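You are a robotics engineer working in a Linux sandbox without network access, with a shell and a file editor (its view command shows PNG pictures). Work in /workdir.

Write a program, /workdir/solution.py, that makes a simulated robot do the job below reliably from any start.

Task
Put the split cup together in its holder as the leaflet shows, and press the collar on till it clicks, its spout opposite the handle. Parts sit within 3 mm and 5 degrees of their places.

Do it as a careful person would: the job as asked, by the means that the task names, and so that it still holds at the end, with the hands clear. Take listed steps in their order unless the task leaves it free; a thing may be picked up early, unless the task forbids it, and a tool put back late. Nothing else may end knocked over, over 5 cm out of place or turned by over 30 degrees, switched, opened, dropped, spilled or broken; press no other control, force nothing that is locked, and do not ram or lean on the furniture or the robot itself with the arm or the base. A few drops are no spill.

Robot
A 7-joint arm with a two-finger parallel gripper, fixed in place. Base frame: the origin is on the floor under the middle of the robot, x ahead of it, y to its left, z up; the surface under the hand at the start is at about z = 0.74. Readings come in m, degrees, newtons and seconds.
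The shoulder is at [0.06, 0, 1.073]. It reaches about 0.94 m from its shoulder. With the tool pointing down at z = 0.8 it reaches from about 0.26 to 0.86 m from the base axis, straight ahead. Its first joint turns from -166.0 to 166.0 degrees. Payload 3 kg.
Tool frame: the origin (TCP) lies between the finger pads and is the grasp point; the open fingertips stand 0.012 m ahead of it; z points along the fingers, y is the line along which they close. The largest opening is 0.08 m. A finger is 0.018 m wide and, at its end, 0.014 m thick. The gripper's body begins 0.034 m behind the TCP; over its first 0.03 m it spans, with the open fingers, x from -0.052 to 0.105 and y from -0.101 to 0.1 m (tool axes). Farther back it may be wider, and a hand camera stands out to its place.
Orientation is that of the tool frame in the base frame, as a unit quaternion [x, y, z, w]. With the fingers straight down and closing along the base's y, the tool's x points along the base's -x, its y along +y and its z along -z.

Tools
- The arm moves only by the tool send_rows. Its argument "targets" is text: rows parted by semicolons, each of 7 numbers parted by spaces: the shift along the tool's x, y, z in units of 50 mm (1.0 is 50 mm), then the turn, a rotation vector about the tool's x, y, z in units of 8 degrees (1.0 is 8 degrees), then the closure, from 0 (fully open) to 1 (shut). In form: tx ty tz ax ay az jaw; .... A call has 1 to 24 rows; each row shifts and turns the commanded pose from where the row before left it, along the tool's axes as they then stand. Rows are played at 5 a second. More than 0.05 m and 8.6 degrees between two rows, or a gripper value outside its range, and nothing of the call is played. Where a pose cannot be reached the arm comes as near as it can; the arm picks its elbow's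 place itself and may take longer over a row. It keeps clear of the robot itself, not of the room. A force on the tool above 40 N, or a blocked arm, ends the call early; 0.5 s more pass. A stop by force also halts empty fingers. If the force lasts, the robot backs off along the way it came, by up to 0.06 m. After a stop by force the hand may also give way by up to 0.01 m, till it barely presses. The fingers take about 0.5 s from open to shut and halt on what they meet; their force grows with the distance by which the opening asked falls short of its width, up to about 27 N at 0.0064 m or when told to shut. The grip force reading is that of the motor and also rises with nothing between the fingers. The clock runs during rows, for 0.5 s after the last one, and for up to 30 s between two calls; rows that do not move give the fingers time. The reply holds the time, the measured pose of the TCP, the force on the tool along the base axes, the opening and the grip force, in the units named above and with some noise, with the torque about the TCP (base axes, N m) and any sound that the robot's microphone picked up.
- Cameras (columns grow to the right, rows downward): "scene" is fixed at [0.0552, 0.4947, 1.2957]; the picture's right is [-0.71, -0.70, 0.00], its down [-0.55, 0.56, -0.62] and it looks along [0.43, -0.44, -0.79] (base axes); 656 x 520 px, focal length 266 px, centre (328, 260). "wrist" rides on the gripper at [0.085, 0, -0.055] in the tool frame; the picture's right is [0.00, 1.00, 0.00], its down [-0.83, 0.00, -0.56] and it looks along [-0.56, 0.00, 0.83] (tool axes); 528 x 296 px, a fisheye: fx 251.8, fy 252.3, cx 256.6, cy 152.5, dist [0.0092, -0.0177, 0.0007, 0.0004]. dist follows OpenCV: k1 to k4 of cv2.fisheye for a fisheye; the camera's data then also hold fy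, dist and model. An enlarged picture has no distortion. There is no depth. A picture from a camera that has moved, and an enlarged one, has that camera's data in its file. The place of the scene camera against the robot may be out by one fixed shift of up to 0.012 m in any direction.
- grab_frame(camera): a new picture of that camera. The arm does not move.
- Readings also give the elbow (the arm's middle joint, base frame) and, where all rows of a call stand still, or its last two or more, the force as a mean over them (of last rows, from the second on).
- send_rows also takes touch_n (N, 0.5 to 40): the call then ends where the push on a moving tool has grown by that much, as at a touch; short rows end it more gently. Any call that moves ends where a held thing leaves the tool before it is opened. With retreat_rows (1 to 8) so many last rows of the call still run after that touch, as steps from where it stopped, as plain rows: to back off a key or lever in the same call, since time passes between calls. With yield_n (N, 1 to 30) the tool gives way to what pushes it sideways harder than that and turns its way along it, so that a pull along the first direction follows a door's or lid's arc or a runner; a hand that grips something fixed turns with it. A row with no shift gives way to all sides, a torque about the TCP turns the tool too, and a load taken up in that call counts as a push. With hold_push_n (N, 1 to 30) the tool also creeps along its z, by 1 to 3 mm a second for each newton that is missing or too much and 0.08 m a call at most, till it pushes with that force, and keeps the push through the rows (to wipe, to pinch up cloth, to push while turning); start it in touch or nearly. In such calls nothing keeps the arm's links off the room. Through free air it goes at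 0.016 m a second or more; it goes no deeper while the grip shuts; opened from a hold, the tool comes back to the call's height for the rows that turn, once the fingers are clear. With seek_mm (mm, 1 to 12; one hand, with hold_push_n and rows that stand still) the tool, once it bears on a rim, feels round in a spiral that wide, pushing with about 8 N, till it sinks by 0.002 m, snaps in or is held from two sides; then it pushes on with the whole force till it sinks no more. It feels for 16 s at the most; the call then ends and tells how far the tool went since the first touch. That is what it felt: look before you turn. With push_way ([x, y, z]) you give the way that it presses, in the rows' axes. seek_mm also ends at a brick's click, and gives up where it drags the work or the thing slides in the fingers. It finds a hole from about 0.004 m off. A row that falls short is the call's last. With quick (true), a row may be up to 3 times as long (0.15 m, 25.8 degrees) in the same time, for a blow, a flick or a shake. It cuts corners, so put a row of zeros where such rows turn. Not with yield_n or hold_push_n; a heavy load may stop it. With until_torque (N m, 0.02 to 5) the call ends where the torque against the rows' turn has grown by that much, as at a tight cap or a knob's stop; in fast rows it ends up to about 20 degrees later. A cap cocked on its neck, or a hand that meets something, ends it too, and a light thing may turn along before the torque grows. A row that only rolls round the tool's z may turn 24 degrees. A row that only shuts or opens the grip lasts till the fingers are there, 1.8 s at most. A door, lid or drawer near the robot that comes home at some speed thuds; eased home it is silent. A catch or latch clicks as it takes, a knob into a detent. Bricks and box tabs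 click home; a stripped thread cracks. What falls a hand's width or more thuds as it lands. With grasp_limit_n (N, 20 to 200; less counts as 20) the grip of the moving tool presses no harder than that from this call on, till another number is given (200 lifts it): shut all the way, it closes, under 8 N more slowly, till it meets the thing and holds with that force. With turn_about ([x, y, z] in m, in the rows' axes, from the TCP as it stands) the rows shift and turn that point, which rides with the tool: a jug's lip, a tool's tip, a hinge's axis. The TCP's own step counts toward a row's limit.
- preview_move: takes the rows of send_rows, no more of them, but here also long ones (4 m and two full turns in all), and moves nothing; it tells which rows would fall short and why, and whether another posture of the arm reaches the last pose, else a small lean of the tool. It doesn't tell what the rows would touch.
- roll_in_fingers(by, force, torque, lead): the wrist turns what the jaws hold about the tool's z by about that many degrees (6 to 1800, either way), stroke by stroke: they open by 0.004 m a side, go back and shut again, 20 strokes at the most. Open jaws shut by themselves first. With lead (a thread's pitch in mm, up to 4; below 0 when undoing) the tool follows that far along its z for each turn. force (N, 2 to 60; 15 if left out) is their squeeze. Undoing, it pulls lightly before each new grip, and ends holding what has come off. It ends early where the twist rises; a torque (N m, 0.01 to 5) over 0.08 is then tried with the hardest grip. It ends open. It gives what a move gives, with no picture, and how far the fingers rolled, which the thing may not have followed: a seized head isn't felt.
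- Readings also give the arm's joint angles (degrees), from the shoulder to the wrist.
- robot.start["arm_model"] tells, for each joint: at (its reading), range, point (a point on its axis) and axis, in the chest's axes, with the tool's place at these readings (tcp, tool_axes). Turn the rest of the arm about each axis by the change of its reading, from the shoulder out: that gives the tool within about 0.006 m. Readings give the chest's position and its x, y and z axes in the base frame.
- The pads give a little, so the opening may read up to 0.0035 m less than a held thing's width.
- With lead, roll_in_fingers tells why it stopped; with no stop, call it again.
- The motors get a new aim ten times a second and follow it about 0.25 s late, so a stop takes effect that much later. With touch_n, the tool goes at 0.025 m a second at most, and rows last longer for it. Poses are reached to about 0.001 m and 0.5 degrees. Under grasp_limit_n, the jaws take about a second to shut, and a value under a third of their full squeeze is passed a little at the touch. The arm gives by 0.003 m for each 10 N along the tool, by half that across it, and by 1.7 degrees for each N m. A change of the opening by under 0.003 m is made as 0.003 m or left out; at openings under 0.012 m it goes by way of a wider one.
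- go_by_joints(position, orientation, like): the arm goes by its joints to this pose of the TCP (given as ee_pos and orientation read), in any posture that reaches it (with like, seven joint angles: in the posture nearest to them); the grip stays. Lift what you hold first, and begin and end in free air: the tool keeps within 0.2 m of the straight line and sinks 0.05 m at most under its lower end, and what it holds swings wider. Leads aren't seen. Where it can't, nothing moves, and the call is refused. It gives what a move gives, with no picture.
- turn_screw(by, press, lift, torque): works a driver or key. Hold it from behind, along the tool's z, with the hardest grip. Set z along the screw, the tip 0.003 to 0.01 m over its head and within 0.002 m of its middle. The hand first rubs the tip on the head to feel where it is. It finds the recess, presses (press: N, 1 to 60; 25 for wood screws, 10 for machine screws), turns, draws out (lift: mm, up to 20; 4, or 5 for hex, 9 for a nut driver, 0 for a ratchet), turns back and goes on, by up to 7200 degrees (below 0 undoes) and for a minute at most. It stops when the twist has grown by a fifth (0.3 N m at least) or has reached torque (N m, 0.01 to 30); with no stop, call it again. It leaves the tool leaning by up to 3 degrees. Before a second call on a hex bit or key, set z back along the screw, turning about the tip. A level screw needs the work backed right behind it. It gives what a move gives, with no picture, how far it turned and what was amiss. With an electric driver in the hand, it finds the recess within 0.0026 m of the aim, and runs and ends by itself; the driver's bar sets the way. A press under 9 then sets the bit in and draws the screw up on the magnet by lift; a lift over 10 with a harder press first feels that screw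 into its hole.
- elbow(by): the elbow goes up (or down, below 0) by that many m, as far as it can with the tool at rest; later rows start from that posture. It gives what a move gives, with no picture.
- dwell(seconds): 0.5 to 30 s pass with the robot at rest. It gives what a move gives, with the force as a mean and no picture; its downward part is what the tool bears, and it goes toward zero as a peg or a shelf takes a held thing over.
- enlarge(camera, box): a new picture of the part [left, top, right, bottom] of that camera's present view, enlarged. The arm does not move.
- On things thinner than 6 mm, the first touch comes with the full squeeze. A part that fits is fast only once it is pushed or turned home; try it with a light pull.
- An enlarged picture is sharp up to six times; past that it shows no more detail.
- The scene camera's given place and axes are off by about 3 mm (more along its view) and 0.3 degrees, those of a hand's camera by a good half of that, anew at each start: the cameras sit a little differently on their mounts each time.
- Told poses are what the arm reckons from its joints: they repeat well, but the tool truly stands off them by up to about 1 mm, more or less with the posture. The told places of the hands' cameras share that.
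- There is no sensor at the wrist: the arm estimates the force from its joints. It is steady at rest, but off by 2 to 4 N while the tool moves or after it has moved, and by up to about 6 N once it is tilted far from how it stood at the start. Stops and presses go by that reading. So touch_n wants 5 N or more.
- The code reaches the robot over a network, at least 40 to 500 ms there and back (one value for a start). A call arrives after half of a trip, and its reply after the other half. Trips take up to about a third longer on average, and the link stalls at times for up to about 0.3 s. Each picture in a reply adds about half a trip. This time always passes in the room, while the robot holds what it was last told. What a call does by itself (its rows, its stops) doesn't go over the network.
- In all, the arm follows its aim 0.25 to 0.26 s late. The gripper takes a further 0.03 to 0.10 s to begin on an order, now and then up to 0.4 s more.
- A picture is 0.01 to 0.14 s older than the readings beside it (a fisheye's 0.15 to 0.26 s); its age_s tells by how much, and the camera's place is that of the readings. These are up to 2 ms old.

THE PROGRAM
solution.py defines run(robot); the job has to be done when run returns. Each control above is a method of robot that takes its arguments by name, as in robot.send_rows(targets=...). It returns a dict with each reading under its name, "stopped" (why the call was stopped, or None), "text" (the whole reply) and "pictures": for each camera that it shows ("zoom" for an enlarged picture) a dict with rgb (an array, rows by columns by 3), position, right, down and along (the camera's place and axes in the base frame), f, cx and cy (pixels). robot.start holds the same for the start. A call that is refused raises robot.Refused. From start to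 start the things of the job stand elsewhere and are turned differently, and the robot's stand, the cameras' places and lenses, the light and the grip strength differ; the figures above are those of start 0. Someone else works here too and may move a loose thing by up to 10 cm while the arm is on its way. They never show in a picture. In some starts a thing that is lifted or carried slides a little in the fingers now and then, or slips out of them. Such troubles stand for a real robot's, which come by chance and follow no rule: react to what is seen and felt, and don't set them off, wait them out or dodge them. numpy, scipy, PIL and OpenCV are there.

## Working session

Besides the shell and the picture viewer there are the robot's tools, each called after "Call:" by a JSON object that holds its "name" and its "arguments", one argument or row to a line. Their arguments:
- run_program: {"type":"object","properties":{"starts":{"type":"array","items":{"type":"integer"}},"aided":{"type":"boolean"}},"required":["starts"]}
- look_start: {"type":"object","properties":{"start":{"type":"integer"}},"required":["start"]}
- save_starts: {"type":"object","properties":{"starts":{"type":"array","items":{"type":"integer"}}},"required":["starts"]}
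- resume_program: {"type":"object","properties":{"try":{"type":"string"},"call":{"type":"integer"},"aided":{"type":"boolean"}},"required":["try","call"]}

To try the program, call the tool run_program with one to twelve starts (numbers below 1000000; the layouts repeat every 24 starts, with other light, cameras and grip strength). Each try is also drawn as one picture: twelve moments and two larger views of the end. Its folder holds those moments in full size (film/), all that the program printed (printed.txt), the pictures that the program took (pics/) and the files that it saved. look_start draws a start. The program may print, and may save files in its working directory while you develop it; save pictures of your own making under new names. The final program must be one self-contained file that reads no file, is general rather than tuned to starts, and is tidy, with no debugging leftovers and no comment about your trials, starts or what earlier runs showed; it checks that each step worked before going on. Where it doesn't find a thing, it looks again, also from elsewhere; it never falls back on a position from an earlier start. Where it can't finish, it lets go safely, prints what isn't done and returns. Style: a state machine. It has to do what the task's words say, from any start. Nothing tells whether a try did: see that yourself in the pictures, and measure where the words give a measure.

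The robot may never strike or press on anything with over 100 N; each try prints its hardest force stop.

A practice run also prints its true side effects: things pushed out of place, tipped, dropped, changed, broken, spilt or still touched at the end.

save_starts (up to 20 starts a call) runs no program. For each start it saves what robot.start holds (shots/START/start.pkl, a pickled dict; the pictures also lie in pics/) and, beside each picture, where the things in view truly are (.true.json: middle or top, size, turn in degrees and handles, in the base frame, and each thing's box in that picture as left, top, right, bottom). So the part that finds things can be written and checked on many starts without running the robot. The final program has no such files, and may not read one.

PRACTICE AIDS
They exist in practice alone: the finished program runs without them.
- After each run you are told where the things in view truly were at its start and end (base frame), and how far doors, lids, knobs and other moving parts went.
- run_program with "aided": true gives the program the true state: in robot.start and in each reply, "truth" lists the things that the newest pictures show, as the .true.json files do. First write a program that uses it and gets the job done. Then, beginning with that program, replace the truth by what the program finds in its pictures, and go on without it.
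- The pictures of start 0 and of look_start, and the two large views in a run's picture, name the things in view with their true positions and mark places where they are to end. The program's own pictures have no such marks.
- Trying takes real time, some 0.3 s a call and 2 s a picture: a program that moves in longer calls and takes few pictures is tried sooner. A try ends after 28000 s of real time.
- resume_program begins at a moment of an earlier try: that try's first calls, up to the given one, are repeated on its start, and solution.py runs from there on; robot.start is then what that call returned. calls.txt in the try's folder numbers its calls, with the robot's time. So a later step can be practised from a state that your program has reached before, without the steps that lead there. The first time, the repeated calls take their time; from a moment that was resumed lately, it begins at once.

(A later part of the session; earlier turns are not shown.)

```bash
cd /workdir && sed -n 1,340p src/f_job.py
```

```text
# ---------------------------------------------------------------- choosing and measuring a hold

CARRY_GAP = 35 * MM
TOUCH_N = 10
LEAST_SUPPORT = 0.45
GRIP_ERRORS = [np.array([x, 0, 0]) * MM for x in (-7, -3, 3, 7)]
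SLIDES = [np.array([0, 0, z]) * MM for z in (2, 8, 14, 20, 26)]


def hand_boxes(opening):
    """Boxes around the fingers, their links, the gripper's body and the camera, by two corners in the tool's frame."""
    gap = opening / 2 / MM
    return np.array([((-10, -gap - 15, -99), (10, gap + 15, 12)), ((-10, -gap - 32, -99), (10, gap + 32, -12)),
                     ((-52, -101, -99), (35, 101, -34)), ((35, -25, -99), (105, 25, -34))]) * MM


def clearance(tool, opening, points):
    """How far the hand stays from points; below 0 it meets them."""
    local = place(inverse(tool), points)
    return min(np.maximum(low - local, local - high).max(1).min() for low, high in hand_boxes(opening))


def above_table(tool, opening):
    """How far the hand's lowest corner stays above the table."""
    return tool[2, 3] + (hand_boxes(opening) * tool[2, :3]).min(1).sum(1).min() - TABLE_Z


def strain(tool):
    """What speaks against a pose of the tool for the arm's sake."""
    return awkwardness(tool) / 5 + max(0.01 - spare_reach(tool), 0) * 100 - spare_reach(tool)


class Surroundings:
    """What lies around a stray part: points on known things, and views of the table, the first from high above."""

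    def __init__(self, obstacles, views, stray, cup):
        self.obstacles, self.views, self.middle, self.cup = obstacles, views, stray.middle, cup[:3, 3]
        self.free = np.maximum(views[0].likeness(BARE_WOOD), grown(views[0].draw(stray.rest.shape, stray.pose)[0], 3))

    def clutter(self, points):
        """How much of the table under some points isn't bare, the stray part aside."""
        pixels = self.views[0].project(points * (1, 1, 0) + TABLE_Z * UP)
        return 1 - (sample(self.free, pixels) * self.views[0].shows(pixels)).mean()

    def crowding(self, tool, opening):
        """How much of the fingers' place no view shows as free air, with bare table behind it."""
        gap = opening / 2 / MM
        points = place(tool, np.vstack(both_sides(box((-8, 8), (gap + 2, gap + 13), (-8, 0, 8)))))
        sights = [(view, view.project(points)) for view in self.views]
        seen = [sample(view.likeness(BARE_WOOD), pixels) * view.shows(pixels) for view, pixels in sights]
        return 1 - np.max(seen, 0).mean()

    def room(self, plan):
        """How far the hand stays from known things and from the table, at both ends of a plan."""
        tools, opening = (plan.take, shifted(plan.put, 3 * MM * UP)), plan.grip.opening
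        return min(min(clearance(tool, opening, self.obstacles), above_table(tool, opening)) for tool in tools)

    def hindrance(self, spot):
        """What speaks against a spot of the table for taking a part up there."""
        around = spot + [far * heading(way) for far in (0.02, 0.045, 0.06, 0.075) for way in range(0, 360, 15)]
        tall = self.obstacles[self.obstacles[:, 2] > BLOCK_Z + 0.015]
        too_far = max(0.03 - spare_reach(downward(spot, 0)), 0)
        too_near = max(0.4 - length((spot - SHOULDER)[:2]), 0)
        too_tight = max(0.115 - np.hypot(*(tall - spot).T[:2]).min(), 0)
        return self.clutter(around) + 30 * too_far + 5 * too_near + 10 * too_tight

    def bare_spot(self):
        """A spot near the cup where a part can be set down and taken anew."""
        spots = [self.cup + far * heading(way) - 0.05 * UP for far in (0.18, 0.23) for way in range(0, 360, 10)]
        return min(spots, key=self.hindrance)

    def way_out(self, face, tight_spots):
        """For drawing a part, given by points on it, onto bare table: the shut hand's pose on it, and the shift."""
        def way_cost(by):
            end, swept = self.middle + by, face + np.linspace(0, by, 12)[:, None]
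            tightness = sum(max(0.1 - length(end - spot), 0) for spot in tight_spots)
            return self.hindrance(end) + 20 * tightness + length(by) * (0.5 + 50 * self.clutter(swept))

        def tool_cost(tool):
            way = [shifted(tool, shift * share) for share in (0, 0.25, 0.5, 1)]
            return (max(strain(step) + 400 * max(0.01 - clearance(step, 0, self.obstacles), 0) for step in way)
                    + 40 * length(tool[:3, 3] - self.middle) + 60 * tool[2, 3] + tilt_of(tool) / 20)

        shifts = [far * heading(way) for way in range(0, 360, 10) for far in np.arange(0.04, 0.2, 0.02)]
        shift = min(shifts, key=way_cost)
        tools = [advanced(downward(tip, yaw) @ pose(rotation=turn(y=lean)), -FINGERTIP)
                 for tip in (self.middle + face[::4]) / 2 for yaw in range(0, 360, 20) for lean in (0, 12)]
        return min(tools, key=tool_cost), shift


# ---------------------------------------------------------------- the job

class Job:
    """The state machine. Each state is a method that does one step, checks it and returns the next state."""
    MOST_VISITS = 16
    LOOKOUTS = [(0, 0), (0, 0.17), (0, -0.17), (-0.15, 0), (0, 0.33), (0, -0.33)]
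    # Azimuth, distance from the shoulder's axis, height and yaw: off the mast, over the shoulder and to the front.
    WAY_ROUND_MAST = [(130, 0.53, 1.1, 20), (150, 0.5, 1.2, 90), (170, 0.42, 1.28, 130), (175, 0.25, 1.32, 140),
                      (175, 0.08, 1.32, 130), (60, 0.15, 1.32, 80), (70, 0.45, 1.1, 70)]
    NUDGES = [(0, 0), (0, 0), (1, 0), (-1, 0), (0, 1), (0, -1), (2, 1), (-2, -1), (2, -1), (-2, 1), (0, 2), (0, -2)]

    def __init__(self, robot):
        self.arm = Arm(robot)
        self.todo, self.done = parts_in_order(), []
        self.hints = self.places_to_look(robot.start)
        self.cup = self.around = self.sighting = self.plan = self.hold = None
        self.turn_to_next()

    def turn_to_next(self):
        """Forgets what concerned the last part."""
        self.home = False       # whether the part has been felt or heard to reach its seat
        self.visits, self.failed_grips, self.false_sightings, self.tight_spots = Counter(), [], [], []

    @property
    def part(self):
        return self.todo[0]

    @property
    def elusive(self):
        """Whether the handle or the collar has escaped the usual grips so often that it had better be moved first."""
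        return len(self.failed_grips) > 2 and not isinstance(self.part, Divider)

    def run(self):
        state = self.get_ready
        while state:
            self.visits[state] += 1
            try:
                state = state() if self.visits[state] <= self.MOST_VISITS else self.give_up()
            except (Mishap, self.arm.robot.Refused):
                state = self.recover

    # -------- the cup

    @staticmethod
    def places_to_look(start):
        """Where the first pictures show the cup, then places all round the robot's front."""
        spots = [spot_cup(View(picture, white_of(picture))) for picture in start["pictures"].values()]
        ahead = azimuth(np.array(start["ee_pos"]))
        arc = [SHOULDER + 0.62 * heading(np.clip(ahead + by, -105, 105)) for by in (0, 35, -35, 70, -70)]
        return [spot for spot in spots if spot is not None] + arc

    def overlook(self, spot, beyond=0.0, left=0.0):
        """Takes the camera high above a spot of the table, or a little off it."""
        spot = spot + beyond * heading(azimuth(spot)) + left * heading(azimuth(spot) + 90)
        self.arm.travel(at_height(downward(spot - 0.14 * heading(azimuth(spot)), azimuth(spot)), TABLE_Z + 0.28))
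        if abs(self.arm.joints[2]) > 75:
            self.arm.unwind()

    def view_cup(self, yaw, back=0.0):
        """A close picture of the cup and of the place of its handle, looking along a yaw."""
        middle = self.cup[:3, 3]
        self.arm.travel(downward(middle + 0.085 * UP - 0.02 * heading(azimuth(middle)) - back * heading(yaw), yaw))
        solids = [*CUP_BODY, place(Handle.seat, np.vstack(HANDLE_SHAPE))] if back else CUP_BODY
        return self.arm.look(solids, self.cup, 0.022)

    def get_ready(self):
        """Frees the arm if it begins behind the mast of its stand."""
        def station(side, distance, z, yaw):
            return at_height(downward(SHOULDER + distance * heading(side), yaw), z)

        if abs(azimuth(self.arm.tool[:3, 3])) < 90 or self.arm.can_go(station(40, 0.45, 1.05, 40)):
            return self.survey
        for waypoint in self.WAY_ROUND_MAST:
            with suppress(Mishap):
                self.arm.go(station(*waypoint))
        return self.get_ready

    def survey(self):
        """Looks for the cup from above the next likely place."""
        if not self.hints:
            return self.give_up
        self.overlook(self.hints.pop(0))
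        self.arm.unwind()
        spot = spot_cup(self.arm.look())
        if spot is not None:
            self.overlook(spot)
            self.arm.white = white_of(self.arm.picture())
            spot = spot_cup(self.arm.look())
        if spot is None:
            return self.survey
        self.cup = pose(spot)
        return self.gauge

    def gauge(self):
        """Measures the rim from three sides, which gives the cup's place and the camera's in the hand."""
        arm, views, turns, rims = self.arm, [], [], []
        for by in (0, -90, 90):
            views.append(self.view_cup(azimuth(self.cup[:3, 3]) + by))
            rim, support = fit_rim(views[-1], fit_rim(views[-1], self.cup, 14, 3)[0], 4, 3)
            if support < 0.6:
                return self.survey
            self.cup = at_height(pose(rim[:3, 3]), RIM_Z)
            turns.append(arm.tool[:3, :3])
            rims.append(rim[:3, 3] - RIM_Z * UP)
        unknowns = np.vstack([np.c_[np.eye(3)[:, :2], -rotation] for rotation in turns])
        x, y, *offset = np.linalg.lstsq(unknowns, np.concatenate(rims), rcond=None)[0]
        if length(unknowns @ [x, y, *offset] - np.concatenate(rims)) > 3 * MM:
            return self.survey
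        arm.mount = arm.mount + offset
        for view, rotation in zip(views, turns):
            view.origin = view.origin + rotation @ offset
        self.cup = pose((x, y, RIM_Z), turn(z=spot_slot(views, (x, y, RIM_Z))))
        return self.inspect

    def remeasure_cup(self, view):
        """The cup has a little play in its holder. Keeps what is known of it where it doesn't show well."""
        rim, support = fit_rim(view, self.cup, 2, 0.3)
        if support > 0.7:
            self.cup = pose((*rim[:2, 3], RIM_Z), self.cup[:3, :3])

    def view_slot(self):
        """A close picture from the side of the handle's slot, on which the cup's yaw is measured anew as well."""
        view = self.view_cup(bearing(-self.cup[:3, 0]), back=0.025)
        if self.hold is not None:
            view = view.without(self.part.shape, self.arm.tool @ self.hold)
        if Collar().seating(view, self.cup) == MISSING:
            self.remeasure_cup(view)
            bare = Handle().seating(view, self.cup) == MISSING
            slot = view if bare else view.without(HANDLE_SHAPE, self.cup @ Handle.seat)
            turned, support = fit_slot(slot, self.cup, 5)
            self.cup = turned if support > 0.65 else self.cup
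        return view

    def inspect(self):
        """Looks into the cup and turns to the first part that isn't in its seat."""
        view = self.view_slot()
        while self.todo:
            seating = self.part.seating(view, self.cup, self.home)
            if seating == MISSING:
                self.home = False
                return self.find
            if seating == ENTERED:
                if isinstance(self.part, Collar):
                    return self.press
                return self.search if self.visits[self.push_home] % 3 == 2 else self.push_home
            self.done.append(self.todo.pop(0))
            self.turn_to_next()
        return self.finish

    # -------- taking a part

    def apart(self, view):
        """A view without the one other part that has the colour of the handle or of the collar."""
        if isinstance(self.part, Collar):
            return view.without(HANDLE_SHAPE, self.cup @ Handle.seat)
        collar = Collar().sight(view) if isinstance(self.part, Handle) else None
        return view.without(COLLAR_SHAPE, collar.pose) if collar and collar.score > 0.6 else view

    def sight_part(self, view, expected=None):
        return self.part.sight(self.apart(view).without(CUP_BODY, self.cup), expected)

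    def find(self):
        """Looks for the part from high above, from one place after another."""
        if self.part.astray or self.elusive:
            return self.search
        for beyond, left in self.LOOKOUTS:
            self.overlook(self.cup[:3, 3], beyond, left)
            view = self.arm.look()
            for false in self.false_sightings[:-1]:
                view = view.without(false.rest.shape, false.pose)
            self.sighting = self.sight_part(view)
            if self.sighting and self.sighting.score > 0.4:
                return self.approach
        self.false_sightings = []
        return self.search

    def obstacles(self):
        """Points on what stands in the hand's way: the cup, its holder and the parts fitted so far."""
        side = np.linspace(-68, 68, 15)
        holder = [(x, y, -50) for x in side for y in side if np.hypot(x, y) > 53]
        fitted = [place(part.seat, part.marks()) for part in self.done]
        return place(self.cup, np.vstack([*CUP_RIM, *SLOT_BLOCK, np.array(holder) * MM, *fitted]))

    def drawbacks(self, plan):
        """What speaks against a plan, want of room aside."""
        take, put = plan.take, plan.put
        failures = sum(length(change_between(take, tool)) < 6 for tool in self.failed_grips)
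        way = length(change_between(take, self.arm.tool))
        return strain(take) + strain(put) + plan.grip.drawback + 2 * failures + way / 300

    def best_plan(self, stand, grips):
        """The plan for fitting the part that the arm reaches, at both its ends, with the most room for the hand."""
        part, obstacles = self.part, self.obstacles()

        def cost(plan):
            return self.drawbacks(plan) + 400 * max(0.012 - clearance(plan.tool, plan.grip.opening, obstacles), 0)

        plans = [Plan(spun(stand, yaw), grip, self.cup @ part.seat) for grip in grips for yaw in part.alike]
        return min(plans, key=cost)

    def approach(self):
        """Hovers over the part and looks closely, till it is where the hand expects it."""
        arm, part, last = self.arm, self.part, self.sighting
        self.plan = first = self.best_plan(last.upright, part.grips)
        arm.opening = first.grip.opening
        arm.travel(first.hover)
        self.sighting = self.sight_part(arm.look(part.shape, last.pose, 0.025), last.middle)
        if not self.sighting or self.sighting.score < 0.55:
            part.astray = len(self.false_sightings) == 2
            self.false_sightings.append(last)
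            self.failed_grips.append(first.take)
            return self.find
        self.plan = self.best_plan(self.sighting.upright, part.grips)
        miss = change_between(first.hover, self.plan.hover)
        return self.approach if length(miss[:3]) > 12 or length(miss[3:]) > 12 else self.grasp

    def holding(self):
        """Whether the fingers stand as far apart as the part is wide."""
        return -3 * MM < self.arm.width - self.plan.grip.width < 1.3 * MM and self.arm.width > 0.8 * MM

    def let_go(self):
        """Opens the fingers and draws them back."""
        self.hold = None
        self.arm.set_opening(self.plan.grip.opening)
        self.arm.go(advanced(self.arm.aim, -0.03))
        self.arm.rise(HOVER_Z)

    def grasp(self):
        """Lowers the open fingers around the part, unless they touch something on the way."""
        arm, tool = self.arm, self.plan.tool
        arm.opening = self.plan.grip.opening
        arm.go(advanced(tool, min(tool[2, 3] - HOVER_Z + 0.01, -0.03)))
        arm.go(tool, step=0.005, touch=TOUCH_N)
        return self.pinch if arm.tool[2, 3] < tool[2, 3] + 2.5 * MM else self.back_off

    def close_on_part(self):
        """Shuts the fingers. Tells whether they hold the part."""
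        self.hold = self.plan.grip.squeezed(inverse(self.arm.tool) @ self.plan.stand)
        self.arm.set_opening(0)
        return self.holding()

    def pinch(self):
        """Shuts the fingers, and makes sure that they hold the part as planned."""
        part = self.part
        if not self.close_on_part() or self.measure_hold(part.grip_spread, part.grip_spread, GRIP_ERRORS) < 0.25:
            return self.back_off
        self.hold = self.plan.grip.squeezed(self.hold)
        part.astray = True
```

```bash
cd /workdir && sed -n 340,680p src/f_job.py
```

```text
        part.astray = True
        return self.lift

    def back_off(self):
        """Leaves a grip that didn't work, so that another is tried."""
        self.failed_grips.append(self.plan.take)
        self.let_go()
        return self.find

    def measure_hold(self, spread, wider_spread, shifts):
        """Measures the part in the fingers, where it may be off by one of the shifts. Tells how well it showed."""
        arm, part = self.arm, self.part
        corners = np.vstack(part.shape)
        view = arm.look([corners, corners - 0.025 * UP], arm.tool @ self.hold, 0.006)
        twisted = [arm.tool @ spun(self.hold, yaw) for yaw in part.twists]
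        found, support = best_fit(view, part.held_shape, part.colour, twisted, spread, 2.5)
        slid = [arm.tool @ shifted(self.hold, shift) for shift in shifts]
        elsewhere = best_fit(view, part.held_shape, part.colour, slid, wider_spread)
        if elsewhere[1] > support + 0.08:
            found, support = elsewhere
        if support > LEAST_SUPPORT:
            self.hold = part.settled(inverse(arm.tool) @ found, self.plan.grip)
        return support

    def measure_slide(self):
        return self.measure_hold(self.part.held_spread, self.part.slid_spread, SLIDES) > LEAST_SUPPORT

    def measure_elsewhere(self):
        """Measures the held part a quarter turn round the cup, where nothing of its own colour may lie behind it."""
        here, middle = self.arm.aim, self.cup[:3, 3]
        quarter = np.copysign(90, azimuth(middle) + np.mean(EASY_YAWS) - yaw_and_tilt(here)[0])
        self.arm.go(shifted(turned_about(here, turn(z=quarter), middle), 0.02 * UP))
        shows = self.measure_slide()
        self.arm.go(at_height(here, max(here[2, 3], self.carry_height())))
        return shows

    def carry_height(self):
        """The tool's height at which the held part is clear of the cup and of the other parts."""
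        lowest = place(self.arm.tool @ self.hold, np.vstack(self.part.shape))[:, 2].min()
        return self.arm.tool[2, 3] + RIM_Z + CARRY_GAP - lowest

    def lift(self):
        """Lifts the part, and checks that it has come along and hasn't slid too far."""
        self.arm.go(advanced(self.arm.aim, -0.025), step=0.008)
        self.arm.rise(self.carry_height())
        self.measure_slide()
        if not self.holding():
            return self.recover
        return self.align if self.part.overlap(self.hold) > self.part.least_overlap else self.put_back

    def put_down(self, where):
        """Lowers the held part till it rests at a pose, and lets go."""
        tool = within_reach(where @ inverse(self.hold), where[:3, 3])
        self.arm.rise(self.carry_height())
        self.arm.go(at_height(tool, max(self.carry_height(), tool[2, 3] + 0.03)))
        self.arm.go(shifted(tool, 0.03 * UP), step=0.01, touch=TOUCH_N)
        self.arm.go(shifted(tool, -1 * MM * UP), step=0.004, touch=TOUCH_N, pressing=True)
        self.let_go()

    def put_back(self):
        """Sets a part that is badly held down where it stood, to take it anew."""
        self.put_down(self.plan.stand)
        return self.find

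    # -------- a part that has gone astray

    def at_cup(self, point):
        """Whether a point lies in or over the cup."""
        return length((point - self.cup[:3, 3])[:2]) < 53 * MM

    def stray_spots(self, view):
        """Where the part's colour shows, other than on parts that stand as they should; in the cup first."""
        part, view, middle = self.part, self.apart(view), self.cup[:3, 3]
        for other in self.done:
            view = view.without(other.shape, self.cup @ other.seat) if other.name == part.name else view
        in_cup = view.share(part.colour, view.draw(CUP_BODY, self.cup)[0] * ~view.hidden) > 0.03
        view = view.without(CUP_BODY, self.cup)
        tidy = part.sight(view) if isinstance(part, Divider) else None
        if tidy and tidy.score > 0.75:
            view = view.without(part.shape, tidy.pose)
        spots = [view.on_level(pixel, BLOCK_Z) for pixel in patches(view, part.colour, part.least_stray_area, 0.15)]
        return [middle - 0.01 * UP] * in_cup + sorted(spots, key=lambda spot: length(spot - middle))

    def study(self, spot):
        """Close views of a spot from three sides, without the cup where it stands in the way."""
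        views, frame, middle = [], [box((-65, 65), (-65, 65), (-20, 30))], self.cup[:3, 3]
        for yaw in azimuth(spot) + np.array([-90, 0, 100]):
            self.arm.travel(downward((*(spot - 0.02 * heading(yaw))[:2], RIM_Z + 0.1), yaw))
            view = self.apart(self.arm.look(frame, pose(spot)))
            behind_cup = (spot - middle)[:2] @ (view.origin - middle)[:2] < 0
            views.append(view.without(CUP_BODY, self.cup) if behind_cup else view)
        return views

    def loose_parts(self, overview):
        """Points on the parts that wait for their turn."""
        overview = overview.without(CUP_BODY, self.cup)
        views, points = {self.part.colour: overview.without(self.part.shape, self.sighting.pose)}, []
        for other in reversed(self.todo[1:]):
            view = views.get(other.colour, overview)
            found = other.sight(view)
            if found and found.score > 0.45:
                points.append(place(found.upright, other.marks()))
                views[other.colour] = view.without(other.shape, found.pose)
        return points

    def search(self):
        """Looks for a part that doesn't stand as it was laid out."""
        self.visits[self.push_home], studied = 0, []
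        for beyond, left in self.LOOKOUTS[:4]:
            self.overlook(self.cup[:3, 3], beyond, left)
            overview = self.arm.look()
            for spot in self.stray_spots(overview):
                if length(spot - self.cup[:3, 3]) > 0.4 or any(length(spot - other) < 0.035 for other in studied):
                    continue
                studied.append(spot)
                views = self.study(spot)
                likely = self.part.fallen_into(self.cup) if self.at_cup(spot) else []
                self.sighting = self.part.sight_anyhow(views, spot, likely)
                if self.sighting.score < 0.55:
                    continue
                self.part.astray = self.sighting.rest is not self.part.rest or self.elusive
                if self.part.astray:
                    obstacles = np.vstack([self.obstacles(), *self.loose_parts(overview)])
                    self.around = Surroundings(obstacles, [overview, *views], self.sighting, self.cup)
                    return self.size_up
                if not isinstance(self.part, Divider):
                    return self.approach
        self.part.astray, self.failed_grips = False, []
        return self.find

    def size_up(self):
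        """Chooses how to get at a stray part."""
        part, around = self.part, self.around

        def cost(plan):
            return (self.drawbacks(plan) + tilt_of(plan.take) / 20 + 10 * around.crowding(plan.take, plan.grip.opening)
                    + 1500 * max(-2 * MM - around.room(plan), 0))

        def reachable(plan):
            take, put = plan.tool, within_reach(plan.put)
            way = [self.arm.aim, take, at_height(take, HOVER_Z), at_height(put, HOVER_Z), put]
            legs = [path_between(start, end, 1) for start, end in zip(way, way[1:])]
            return self.arm.can_go(*(step for leg in legs for step in reversed(leg[::-10])))

        plans = part.rescues(self.sighting.pose, self.cup, around.bare_spot())
        plans = sorted((plan for plan in plans if tilt_of(plan.take) < 70), key=cost)
        if not plans:
            return self.search
        self.plan = next(filter(reachable, plans[:20]), plans[0])
        by_its_faces = self.plan.grip.width < 0.01
        hemmed_in = around.room(self.plan) < -3.5 * MM or len(self.failed_grips) > (2 if by_its_faces else 0)
        if self.at_cup(self.sighting.middle) or not hemmed_in:
            return self.salvage
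        standing = sum(isinstance(other, Divider) and not other.astray for other in self.todo)
        if standing and self.sighting.middle[2] < BLOCK_Z + 0.01:
            # It can only be got at once the dividers that still stand in the block are out of the hand's way.
            self.todo.insert(standing, self.todo.pop(0))
            self.turn_to_next()
            return self.find
        return self.drag

    def drag(self):
        """Presses on a part that lies propped or hemmed in, and draws it out onto bare table."""
        arm, face = self.arm, place(self.sighting.pose, self.part.marks())
        tool, shift = self.around.way_out(face, self.tight_spots)
        self.tight_spots.append(self.sighting.middle)
        arm.opening = 0
        arm.travel(at_height(tool, RIM_Z + 0.08))
        arm.go(at_height(tool, face[:, 2].max() + 0.02))
        arm.go(at_height(tool, TABLE_Z + FINGERTIP), step=0.005, touch=7, pressing=True)
        arm.draw_along(shift, push=7)
        arm.rise(HOVER_Z)
        self.failed_grips = []
        return self.search

    def salvage(self):
        """Grips a stray part as it lies, with the fingertips just off what it lies on."""
        arm, tool = self.arm, self.plan.tool
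        arm.opening = self.plan.grip.opening
        arm.travel(at_height(advanced(tool, -0.04), RIM_Z + 0.1))
        if arm.go(advanced(tool, -0.04), step=0.01, touch=TOUCH_N):
            return self.back_off
        arm.go(advanced(tool, 4 * MM), step=0.004, touch=7, pressing=True)
        arm.go(advanced(arm.tool, -0.5 * MM))
        if (tool[:3, 3] - arm.tool[:3, 3]) @ tool[:3, 2] > 4.5 * MM or not self.close_on_part():
            return self.back_off
        arm.go(advanced(arm.aim, -0.03), step=0.006)
        return self.set_down

    def set_down(self):
        """Lays a stray part where the plan has it go."""
        self.put_down(self.plan.goal)
        self.failed_grips = []
        flat_on_cup = self.plan.goal[2, 3] > RIM_Z - 0.01 and self.plan.grip.width > 0.05
        return self.scoop if flat_on_cup else self.search

    def scoop(self):
        """Takes the divider by the edge that juts out over the cup, stands it on the rim and grips it squarely."""
        arm, part, flat = self.arm, self.part, self.plan.goal
        raised = shifted(flat @ pose(rotation=turn(x=-52)), 6 * MM * UP)
        self.plan = self.best_plan(raised, [replace(part.grips[1], opening=40 * MM)])
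        edge = part.height * UP
        under = shifted(self.plan.tool, place(flat, edge) - place(raised, edge) + 16 * MM * raised[:3, 1])
        arm.opening = self.plan.grip.opening
        arm.rise(RIM_Z + 0.07)
        arm.go(advanced(under, -0.07))
        if arm.go(under, step=0.004, touch=TOUCH_N):
            return self.back_off
        arm.set_opening(30 * MM)
        self.hold, arm.opening = inverse(self.plan.grip.pose), 0
        with suppress(Mishap):
            arm.go(self.plan.tool, step=0.003, pressing=True)
        return self.stand_up if self.holding() else self.back_off

    def stand_up(self):
        """Stands the divider on the cup's rim and grips it anew, so that it sits squarely in the fingers."""
        arm, raised = self.arm, self.plan.stand
        outward = heading(bearing(raised[:3, 2]))
        upright = pose(self.cup[:3, 3] + 43 * MM * outward, turn(z=bearing(raised[:3, 0])))
        arm.go(shifted(upright @ self.plan.grip.pose, 0.025 * UP), step=0.006)
        arm.lift_elbow()
        arm.go(shifted(arm.aim, -0.04 * UP), step=0.003, touch=6, pressing=True)
        self.plan = Plan(upright, self.part.grips[0], self.plan.goal)
        arm.set_opening(self.plan.grip.opening)
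        arm.go(self.plan.tool, step=0.004, touch=TOUCH_N)
        return self.pinch

    # -------- fitting it

    def entry(self):
        """The tool's pose at which the held part just enters, the point that does, and how far to go on."""
        part, jams = self.part, self.visits[self.insert] - 1
        nudge = np.array(self.NUDGES[jams % len(self.NUDGES)] if jams > 0 else (0, 0)) * 0.7 * MM
        entry = self.cup @ shifted(part.seat, np.r_[nudge, part.travel])
        upright, mouth, depth = entry @ inverse(self.hold), place(entry, part.mouth), part.deepest(self.hold)
        if spare_reach(advanced(upright, depth)) < 0.004:
            depth = min(depth, part.least_depth + 5 * MM)
        return within_reach(upright, mouth, depth), mouth, depth

    def align(self):
        """Carries the part over its seat and measures both once more."""
        arm, part = self.arm, self.part
        arm.rise(self.carry_height())
        if self.visits[self.insert] % 3 == 2:
            self.view_slot()
        above = self.entry()[0]
        arm.go(advanced(above, -CARRY_GAP - (RIM_Z - (above @ self.hold)[2, 3])))
        shows = self.measure_slide() or (self.holding() and self.measure_elsewhere())
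        if not self.holding():
            return self.recover
        if not shows:
            self.failed_grips.append(self.plan.take)
            return self.put_back
        self.remeasure_cup(arm.look(CUP_RIM, self.cup).without(part.shape, arm.tool @ self.hold))
        return self.insert

    def insert(self):
        """Leads the part in, and lets go only once it has sunk far enough to stay."""
        arm, part = self.arm, self.part
        tool, mouth, depth = self.entry()
        arm.go(advanced(tool, -CARRY_GAP))
        for attempt in range(5):
            if attempt:
                arm.go(advanced(tool, -6 * MM))
            if arm.go(advanced(tool, -2.5 * MM), step=0.004, touch=TOUCH_N):
                break
            miss = (place(arm.tool @ self.hold, part.mouth) - mouth) @ tool[:3, :2]
            if length(miss) < part.play:
                break
        arm.go(advanced(tool, depth), step=0.003, touch=TOUCH_N, pressing=True)
        sunk = (place(arm.tool @ self.hold, part.mouth) - mouth) @ tool[:3, 2]
        if sunk < part.least_depth:
            arm.go(advanced(tool, -0.02), step=0.01)
            return self.align
        self.home = isinstance(part, Handle) and sunk > part.travel - 1.5 * MM
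        self.let_go()
        return self.inspect

    def push_home(self):
        """Pushes a part that stands proud down with shut fingers."""
        arm, seat = self.arm, self.cup @ self.part.seat
        top = place(seat, self.part.height * UP)
        tool = within_reach(downward(top + FINGERTIP * UP, bearing(-seat[:3, 0])), top)
        arm.opening = 0
        arm.travel(shifted(tool, 0.065 * UP))
        arm.go(shifted(tool, -8 * MM * UP), step=0.004, touch=12, pressing=True)
        self.home = arm.tool[2, 3] < tool[2, 3] + 2 * MM
        arm.rise(RIM_Z + 0.08)
        return self.inspect

    def press(self):
        """Presses on the collar's ledge, with one finger on either side, a little harder each time till it clicks."""
        arm, ledge = self.arm, place(self.cup @ Collar.seat, 11.5 * MM * UP)
        yaw = azimuth(ledge) + 45 * ((self.visits[self.press] - 1) % 4)
        tool = within_reach(downward(ledge + FINGERTIP * UP, yaw), ledge)
        arm.opening = 71 * MM
        arm.travel(shifted(tool, 0.05 * UP))
        arm.go(shifted(tool, 0.02 * UP))
        arm.go(shifted(tool, -8 * MM * UP), step=0.003, touch=6, pressing=True)
        for stroke in (7, 2, 2, 2, 2):
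            if "snap" not in arm.heard:
                arm.go(shifted(arm.aim, -stroke * MM * UP), step=0.002, pressing=True)
        self.home = "snap" in arm.heard
        arm.rise(RIM_Z + 0.08)
        return self.inspect

    # -------- ends and mishaps

    def recover(self):
        """After a blocked move or a slip: backs off, and finds out how things stand."""
        self.arm.rise(RIM_Z + 0.08)
        if self.hold is not None and self.holding():
            if np.allclose(self.plan.goal, self.cup @ self.part.seat, atol=0.02):
                return self.align
            self.failed_grips.append(self.plan.take)
            return self.put_back
        self.hold = None
        return self.survey if self.cup is None else self.inspect

    def finish(self):
        """Takes the hand clear of the finished cup."""
        self.arm.rise(RIM_Z + 0.15)
        print("Done: the dividers and the handle are in their seats, and the collar has clicked.")

    def give_up(self):
        """Sets down what is held, takes the hand clear and tells what is left."""
        with suppress(Mishap, self.arm.robot.Refused):
            if self.hold is not None:
                self.put_back()
        with suppress(Mishap, self.arm.robot.Refused):
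            self.arm.rise(RIM_Z + 0.15)
        print("Not done:", ", ".join(part.name for part in self.todo))


def run(robot):
    Job(robot).run()
```

```bash
cd /workdir && cat src/e_parts.py
```

```text
# ---------------------------------------------------------------- the parts

MISSING, ENTERED, SEATED = "missing", "entered", "seated"
HOVER_Z = RIM_Z + 0.05


@dataclass
class Grip:
    """A way to hold a part."""
    pose: np.ndarray        # of the tool, in the part's frame
    width: float            # of the part there
    opening: float          # of the fingers around it
    drawback: float = 0.0

    def squeezed(self, hold):
        """A part's pose in the tool once the fingers have centred it and laid its faces flat to their own."""
        faces = hold @ self.pose
        twist = turn(*np.degrees(np.cross(faces[:3, 1], (0, 1, 0))))
        return shifted(turned_about(hold, twist, faces[:3, 3]), np.array([0, -faces[1, 3], 0]))


@dataclass
class Plan:
    """How a part is to be moved: where it is, the grip on it, and where it goes."""
    stand: np.ndarray
    grip: Grip
    goal: np.ndarray

    @property
    def take(self):
        """The tool's pose as it takes the part."""
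        return self.stand @ self.grip.pose

    @property
    def put(self):
        """The tool's pose as it lets go."""
        return self.goal @ self.grip.pose

    @property
    def tool(self):
        """The pose for taking the part, leaned where the arm needs that."""
        return within_reach(self.take)

    @property
    def hover(self):
        """From where the part gets a last close look."""
        return downward((*self.tool[:2, 3], HOVER_Z), yaw_and_tilt(self.tool)[0])


class Part:
    """A part of the cup. Its seat is a pose in the cup's frame."""
    name: str
    colour: tuple
    shape: list
    held_shape: list        # what shows of it in its colour between the fingers
    least_area: float       # of its patch in a picture,
    least_stray_area: float  # and of one that is worth a close look after a slip
    rest: Rest              # as it is laid out
    grips: list             # by which it can be fitted
    seat: np.ndarray
    height: float
    least_overlap: float    # with the fingers, for it to be carried on
    mouth: np.ndarray       # the point of it that enters first
    travel: float           # from entering to its seat
    least_depth: float      # before it may be let go
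    play: float             # with which it enters
    grip_spread: tuple      # of its pose: as it is gripped,
    held_spread: tuple      # as it is carried,
    slid_spread: tuple      # and after sliding in the fingers
    lookalikes: list        # turns about its middle that change its look but little
    alike = (0,)            # yaws that leave it the same
    twists = (0,)           # yaws by which it may slide round in the fingers
    astray = False          # whether it may lie anyhow, after a slip

    def sight(self, view, expected=None):
        """The best sighting of the part as it is laid out, or None; of two alike, the one near where it is expected."""
        def distance(sighting):
            return 0 if expected is None else length((sighting.middle - expected)[:2])

        def merit(sighting):
            return sighting.score - 4 * np.clip(distance(sighting), 0.015, 0.06)

        def best_from(seeds):
            rough = [sighting for seed in seeds for sighting in match(view, self.colour, self.rest, seed)[:3]]
            return [refined([view], self.colour, self.rest, sighting.pose)
                    for sighting in sorted(rough, key=merit)[-6:] if sighting.score > 0.2]

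        found = best_from(patches(view, self.colour, self.least_area))
        again = ([max(found, key=merit).middle] if found else []) + ([] if expected is None else [expected])
        found += best_from(map(view.project, again))
        if found and expected is not None:
            best, nearest = max(found, key=merit), min(found, key=distance)
            guesses = self.close_guesses(best.pose) + self.close_guesses(nearest.pose)
            found = [refined([view], self.colour, rest, guess) for rest, guess in guesses]
        return max(found, key=merit, default=None)

    def close_guesses(self, rough):
        """What a rough pose may turn out to be from close above."""
        return [(self.rest, rough)]

    def fallen_into(self, cup):
        """Poses in which the part tends to come to rest in the cup."""
        return []

    def sight_anyhow(self, views, spot, likely=()):
        """The best sighting of the part near a spot, however it lies; some poses may be more likely than others."""
        anyhow = replace(self.rest, shape=self.shape, spread=(8, 8, 8, 15, 15, 15))

        def merit(sighting):
            return sum(refined([view], self.colour, anyhow, sighting.pose).score for view in views)

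        def best_of(guesses):
            return max((refined(views, self.colour, anyhow, guess) for guess in guesses), key=merit)

        likely = sorted(likely, key=lambda one: sum(agreement(view, self.shape, self.colour, one) for view in views))
        found = best_of(tumbled_poses(views, self.shape, self.colour, spot)[:24:3] + likely[-3:])
        middle = pose(middle_of(self.shape))
        found = best_of([found.pose @ middle @ pose(rotation=flip) @ inverse(middle) for flip in self.lookalikes])
        tidy = refined(views, self.colour, self.rest, self.rest.at(found.middle, bearing(found.pose[:3, 0])))
        return tidy if tidy.score > found.score - 0.05 else found

    def rescues(self, stand, cup, spot):
        """Plans that take the part from where it has fallen to a bare spot or onto the cup, nearer to being fitted."""
        raise NotImplementedError

    def marks(self):
        """Points on the part that the hand has to stay clear of."""
        return np.vstack(self.shape)

    def deepest(self, hold):
        """How far the part is led in while it is held."""
        return self.travel + 2 * MM

    def settled(self, hold, grip):
        """A measured hold, put right where the fingers fix it better than a picture does."""
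        return hold

    def overlap(self, hold):
        """How far the fingers reach down the part."""
        return self.height - place(inverse(hold), (0, 0, FINGERTIP))[2]

    def seating(self, view, cup, felt=False):
        """Whether the part is missing, has entered or is seated, by a picture and by whether it was felt to be home."""
        raise NotImplementedError


class Divider(Part):
    """A plate that stands in the slotted block, and slides down one of the cup's five slots."""
    height, least_overlap = 58 * MM, 8 * MM
    mouth, travel, least_depth, play = np.zeros(3), 58 * MM, 8 * MM, 0.6 * MM
    least_area, least_stray_area, alike = 1.2e-4, 2.4e-4, (0, 180)
    grips = [Grip(downward((0, 0, z * MM), 180), 3 * MM, 12 * MM, (z - 40) / 8) for z in (40, 48)]
    lookalikes = [turn(), turn(y=180)]
    grip_spread, held_spread, slid_spread = (2, 1, .05, 2, .1, 1), (.05, 1, .5, 1, .05, 1), (.05, 1, 5, 1, .05, 1)

    def __init__(self, kind, colour, size, slot):
        self.name, self.colour, self.size, self.shape = f"{kind} divider", colour, size, divider_shape(size)
        self.seat = pose((0, slot * 17 * MM, -58 * MM))
        self.top = box((-size / 2, size / 2), (-1.5, 1.5), (58,))
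        self.held_shape = [self.top, box((size / 2,), (-1.5, 1.5), (3, 58))]
        above_block = [box((-size / 2, size / 2), (-1.5, 1.5), (16, 58))]
        self.rest = Rest(above_block, np.eye(3), BLOCK_Z, range(0, 180, 3), (5, 5, 0.1, 1.5, 0.1, 8))

    def close_guesses(self, rough):
        return [(replace(self.rest, shape=shape), spun(rough, yaw) @ pose((x * MM, 0, 0)))
                for shape in (self.shape, self.held_shape) for yaw in self.alike for x in (0, -6, 6)]

    def fallen_into(self, cup):
        rests = [Rest(self.shape, turn(y=-slope) @ turn(x=90), CUP_FLOOR_Z) for slope in (40, 80)]
        return [rest.at(cup[:3, 3] + aside * MM * heading(yaw), yaw)
                for rest, aside, yaw in itertools.product(rests, (0, 6, 14), range(0, 360, 10))]

    def edge_grips(self):
        """Grips across the plate's height: square to one face, or aslant at an end."""
        face = pose(middle_of(self.shape), turn(x=-90))
        spots = [(x, 0, 10.5) for x in (0, -20, 20)] + [(end * (self.size / 2 - 3), end * 40, 6) for end in (1, -1)]
        for (x, swing, back), yaw in itertools.product(spots, (0, 180)):
            tool = face @ pose((x * MM, 0, 0), turn(y=swing)) @ downward(back * MM * UP, yaw)
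            yield Grip(tool, 58 * MM, 70 * MM, abs(x) / 40 + abs(swing) / 20)

    def face_grips(self):
        """Grips on the plate's faces, all round its border."""
        half = self.size / 2
        borders = ((0, 29, half), (90, half, 29), (180, 29, half), (270, half, 29))
        for (side, reach, span), along, lean in itertools.product(borders, (-1, 0, 1), (-30, 0, 30)):
            tip = pose(np.array([along * (span - 12), 0, reach - 13]) * MM, turn(y=lean))
            tool = pose(middle_of(self.shape), turn(y=side)) @ tip @ downward(FINGERTIP * UP, 0)
            yield Grip(tool, 3 * MM, 13 * MM, 1 + abs(along) / 4)

    def levelled(self, stand):
        """A pose that is nearly flat, made quite so: fingers that lean at all would miss one of the thin edges."""
        middle, normal = place(stand, middle_of(self.shape)), stand[:3, 1] * np.sign(stand[2, 1])
        if abs(stand[2, 1]) < np.cos(np.radians(6)):
            return stand
        flat = turned_about(stand, turn(*np.degrees(np.cross(normal, UP))), middle)
        return shifted(flat, max(TABLE_Z + 1.5 * MM - middle[2], 0) * UP)

    def rescues(self, stand, cup, spot):
        """Taken by its edges it goes flat onto the cup, jutting out; taken by its faces it is tipped onto the table."""
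        for face in (spun(self.levelled(stand), yaw) for yaw in self.alike):
            for grip, side in itertools.product(self.edge_grips(), (45, -45)):
                flat = pose((17 * heading(side) + 1.5 * UP) * MM, turn(z=side + 90) @ turn(x=90))
                yield Plan(face, grip, cup @ flat)
            for grip in self.face_grips():
                tipped = turn(x=25) @ FINGERS_DOWN @ grip.pose[:3, :3].T
                yield Plan(face, grip, Rest(self.shape, tipped, TABLE_Z).at(spot, azimuth(spot)))

    def marks(self):
        half = self.size / 2
        return np.array([(x, 0, z) for x in np.linspace(-half, half, 11) for z in np.linspace(0, 58, 7)]) * MM

    def deepest(self, hold):
        return self.height - self.overlap(hold) - 2 * MM

    def settled(self, hold, grip):
        return grip.squeezed(hold)

    def seating(self, view, cup, felt=False):
        millimetre, inside = view.scale(cup[:3, 3]) * MM, view.draw(CUP_BODY, cup)[0]
        frames = [shifted(cup @ self.seat, rise * MM * UP) for rise in range(0, 50, 2)]
        tops = [view.draw([self.top], frame)[0] for frame in frames]
        bodies = [grown(view.draw(self.shape, frame)[0], round(1.5 * millimetre)) for frame in frames]
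        bands = [inside * (grown(top, round(5 * millimetre)) > body) for top, body in zip(tops, bodies)]
        in_slot = [view.share(self.colour, top) > 0.25 and view.share(self.colour, band) < 0.12
                   for top, band in zip(tops, bands)]
        may_jut = max(view.share(self.colour, top > bodies[0]) for top in tops[2:]) > 0.15
        if in_slot[0] and (felt or not may_jut):
            return SEATED
        return ENTERED if any(in_slot) and not felt else MISSING


class Handle(Part):
    """Its key slides down the slot on the outside of the cup."""
    name, colour, least_area, least_stray_area = "handle", PURPLE, 3e-4, 1.2e-4
    shape = held_shape = HANDLE_SHAPE
    rest = Rest(shape, np.eye(3), TABLE_Z)
    lookalikes = [turn(), turn(z=180)]
    seat = pose((77.15 * MM, 0, -41.5 * MM))
    height, least_overlap = 32 * MM, 7 * MM
    mouth, travel, least_depth, play = np.array([-21.25 * MM, 0, 0]), 33 * MM, 8 * MM, 0.3 * MM
    grips = [Grip(downward((1 * MM, 0, z * MM), yaw), 13.6 * MM, 32 * MM, (z - 20) / 10 + (180 - yaw) / 500)
             for z in (20, 28, 36) for yaw in (180, 0)]
    grip_spread, held_spread, slid_spread = (2, .5, .05, 1, .1, 1), (.1, .3, .2, .3, .1, .3), (.5, .5, 5, 1, 1, 1)

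    def rescues(self, stand, cup, spot):
        """It is taken across any of its sides and left on its feet, else on its side, else just turned round."""
        sides = [((0, 0, 22), turn(z=90), 45.5), ((14, 0, 22), turn(), 13.6), ((0, 0, 26), turn(), 13.6),
                 ((17.5, 0, 16), turn(x=90), 31.7), ((-17, 0, 16), turn(x=90), 32)]
        swings = np.arange(0, 360, 22.5)
        # Let go at a slant, it drops the rest of the way onto its feet or its side.
        aims = [(turn(x=roll), 0) for roll in (0, 12, -12)] + [(turn(y=25), 1), (turn(y=-25), 1)]
        aims += [(turn(x=roll), 5) for roll in (90, -90, 105, -105, 120, -120)] + [(stand[:3, :3], 10)]
        for (point, across, width), swing, yaw, back in itertools.product(sides, swings, (0, 180), (0, 9)):
            tool = pose(np.array(point) * MM, across @ turn(y=swing)) @ downward(back * MM * UP, yaw)
            for rotation, drawback in aims if tilt_of(stand @ tool) < 50 else []:
                tilt = tilt_of(pose(rotation=rotation) @ tool)
                grip = Grip(tool, width * MM, (width + 16) * MM, drawback + tilt / 40 + back / 18)
                for way in range(0, 360, 30) if tilt < 58 else []:
                    goal = Rest(self.shape, rotation, TABLE_Z).at(spot, way)
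                    if length(change_between(stand, goal)[3:]) > 55:
                        yield Plan(stand, grip, goal)

    def seating(self, view, cup, felt=False):
        guesses = [shifted(cup @ self.seat, rise * MM * UP) for rise in (0, 10, 20)]
        support = best_fit(view, self.shape[2:], self.colour, guesses, (.5, 2, 5, 1, 1, 2))[1]
        return MISSING if support < 0.5 else SEATED if felt else ENTERED


class Collar(Part):
    """It goes over the rim with its tab over the handle's slot, which puts its spout opposite the handle."""
    name, colour, least_area, least_stray_area = "collar", PURPLE, 1e-3, 2e-3
    shape = held_shape = COLLAR_SHAPE
    rest = Rest(shape, np.eye(3), TABLE_Z)
    lookalikes = [turn(z=yaw) @ turn(x=flip) for yaw in range(0, 360, 20) for flip in (0, 180)]
    twists = (0, -3, 3, -6, 6, -9, 9)
    seat = pose((0, 0, -7.5 * MM))
    height, least_overlap = 23.7 * MM, 7.5 * MM
    mouth, travel, least_depth, play = np.zeros(3), 7.5 * MM, 4 * MM, 0.4 * MM
    grips = [Grip(downward((55.25 * heading(angle) + 24.7 * UP) * MM, angle + side), 3 * MM, 16 * MM)
             for angle in range(-140, 141, 10) for side in (90, -90)]
    grip_spread, held_spread, slid_spread = (2, 2, .5, 2, 2, 2), (1, 1, 1, 1.5, 1.5, 1.5), (2, 2, 5, 3, 3, 2)

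    def rescues(self, stand, cup, spot):
        return [Plan(stand, grip, self.rest.at(spot, bearing(stand[:3, 0]))) for grip in self.grips]

    def seating(self, view, cup, felt=False):
        seat = cup @ self.seat
        found, support = fit([view], self.shape, self.colour, seat, (1, 1, 2, 2, 2, 3))
        miss = change_between(seat, found)
        in_place = support > 0.6 and length(miss[:3]) < 3 and length(miss[3:]) < 4
        return MISSING if not in_place else SEATED if felt else ENTERED


def parts_in_order():
    """The parts in the order of the leaflet."""
    return [Divider("long", RED, 99, 0), Divider("medium", TEAL, 92, 1), Divider("medium", TEAL, 92, -1),
            Divider("short", YELLOW, 69, 2), Divider("short", YELLOW, 69, -2), Handle(), Collar()]
```

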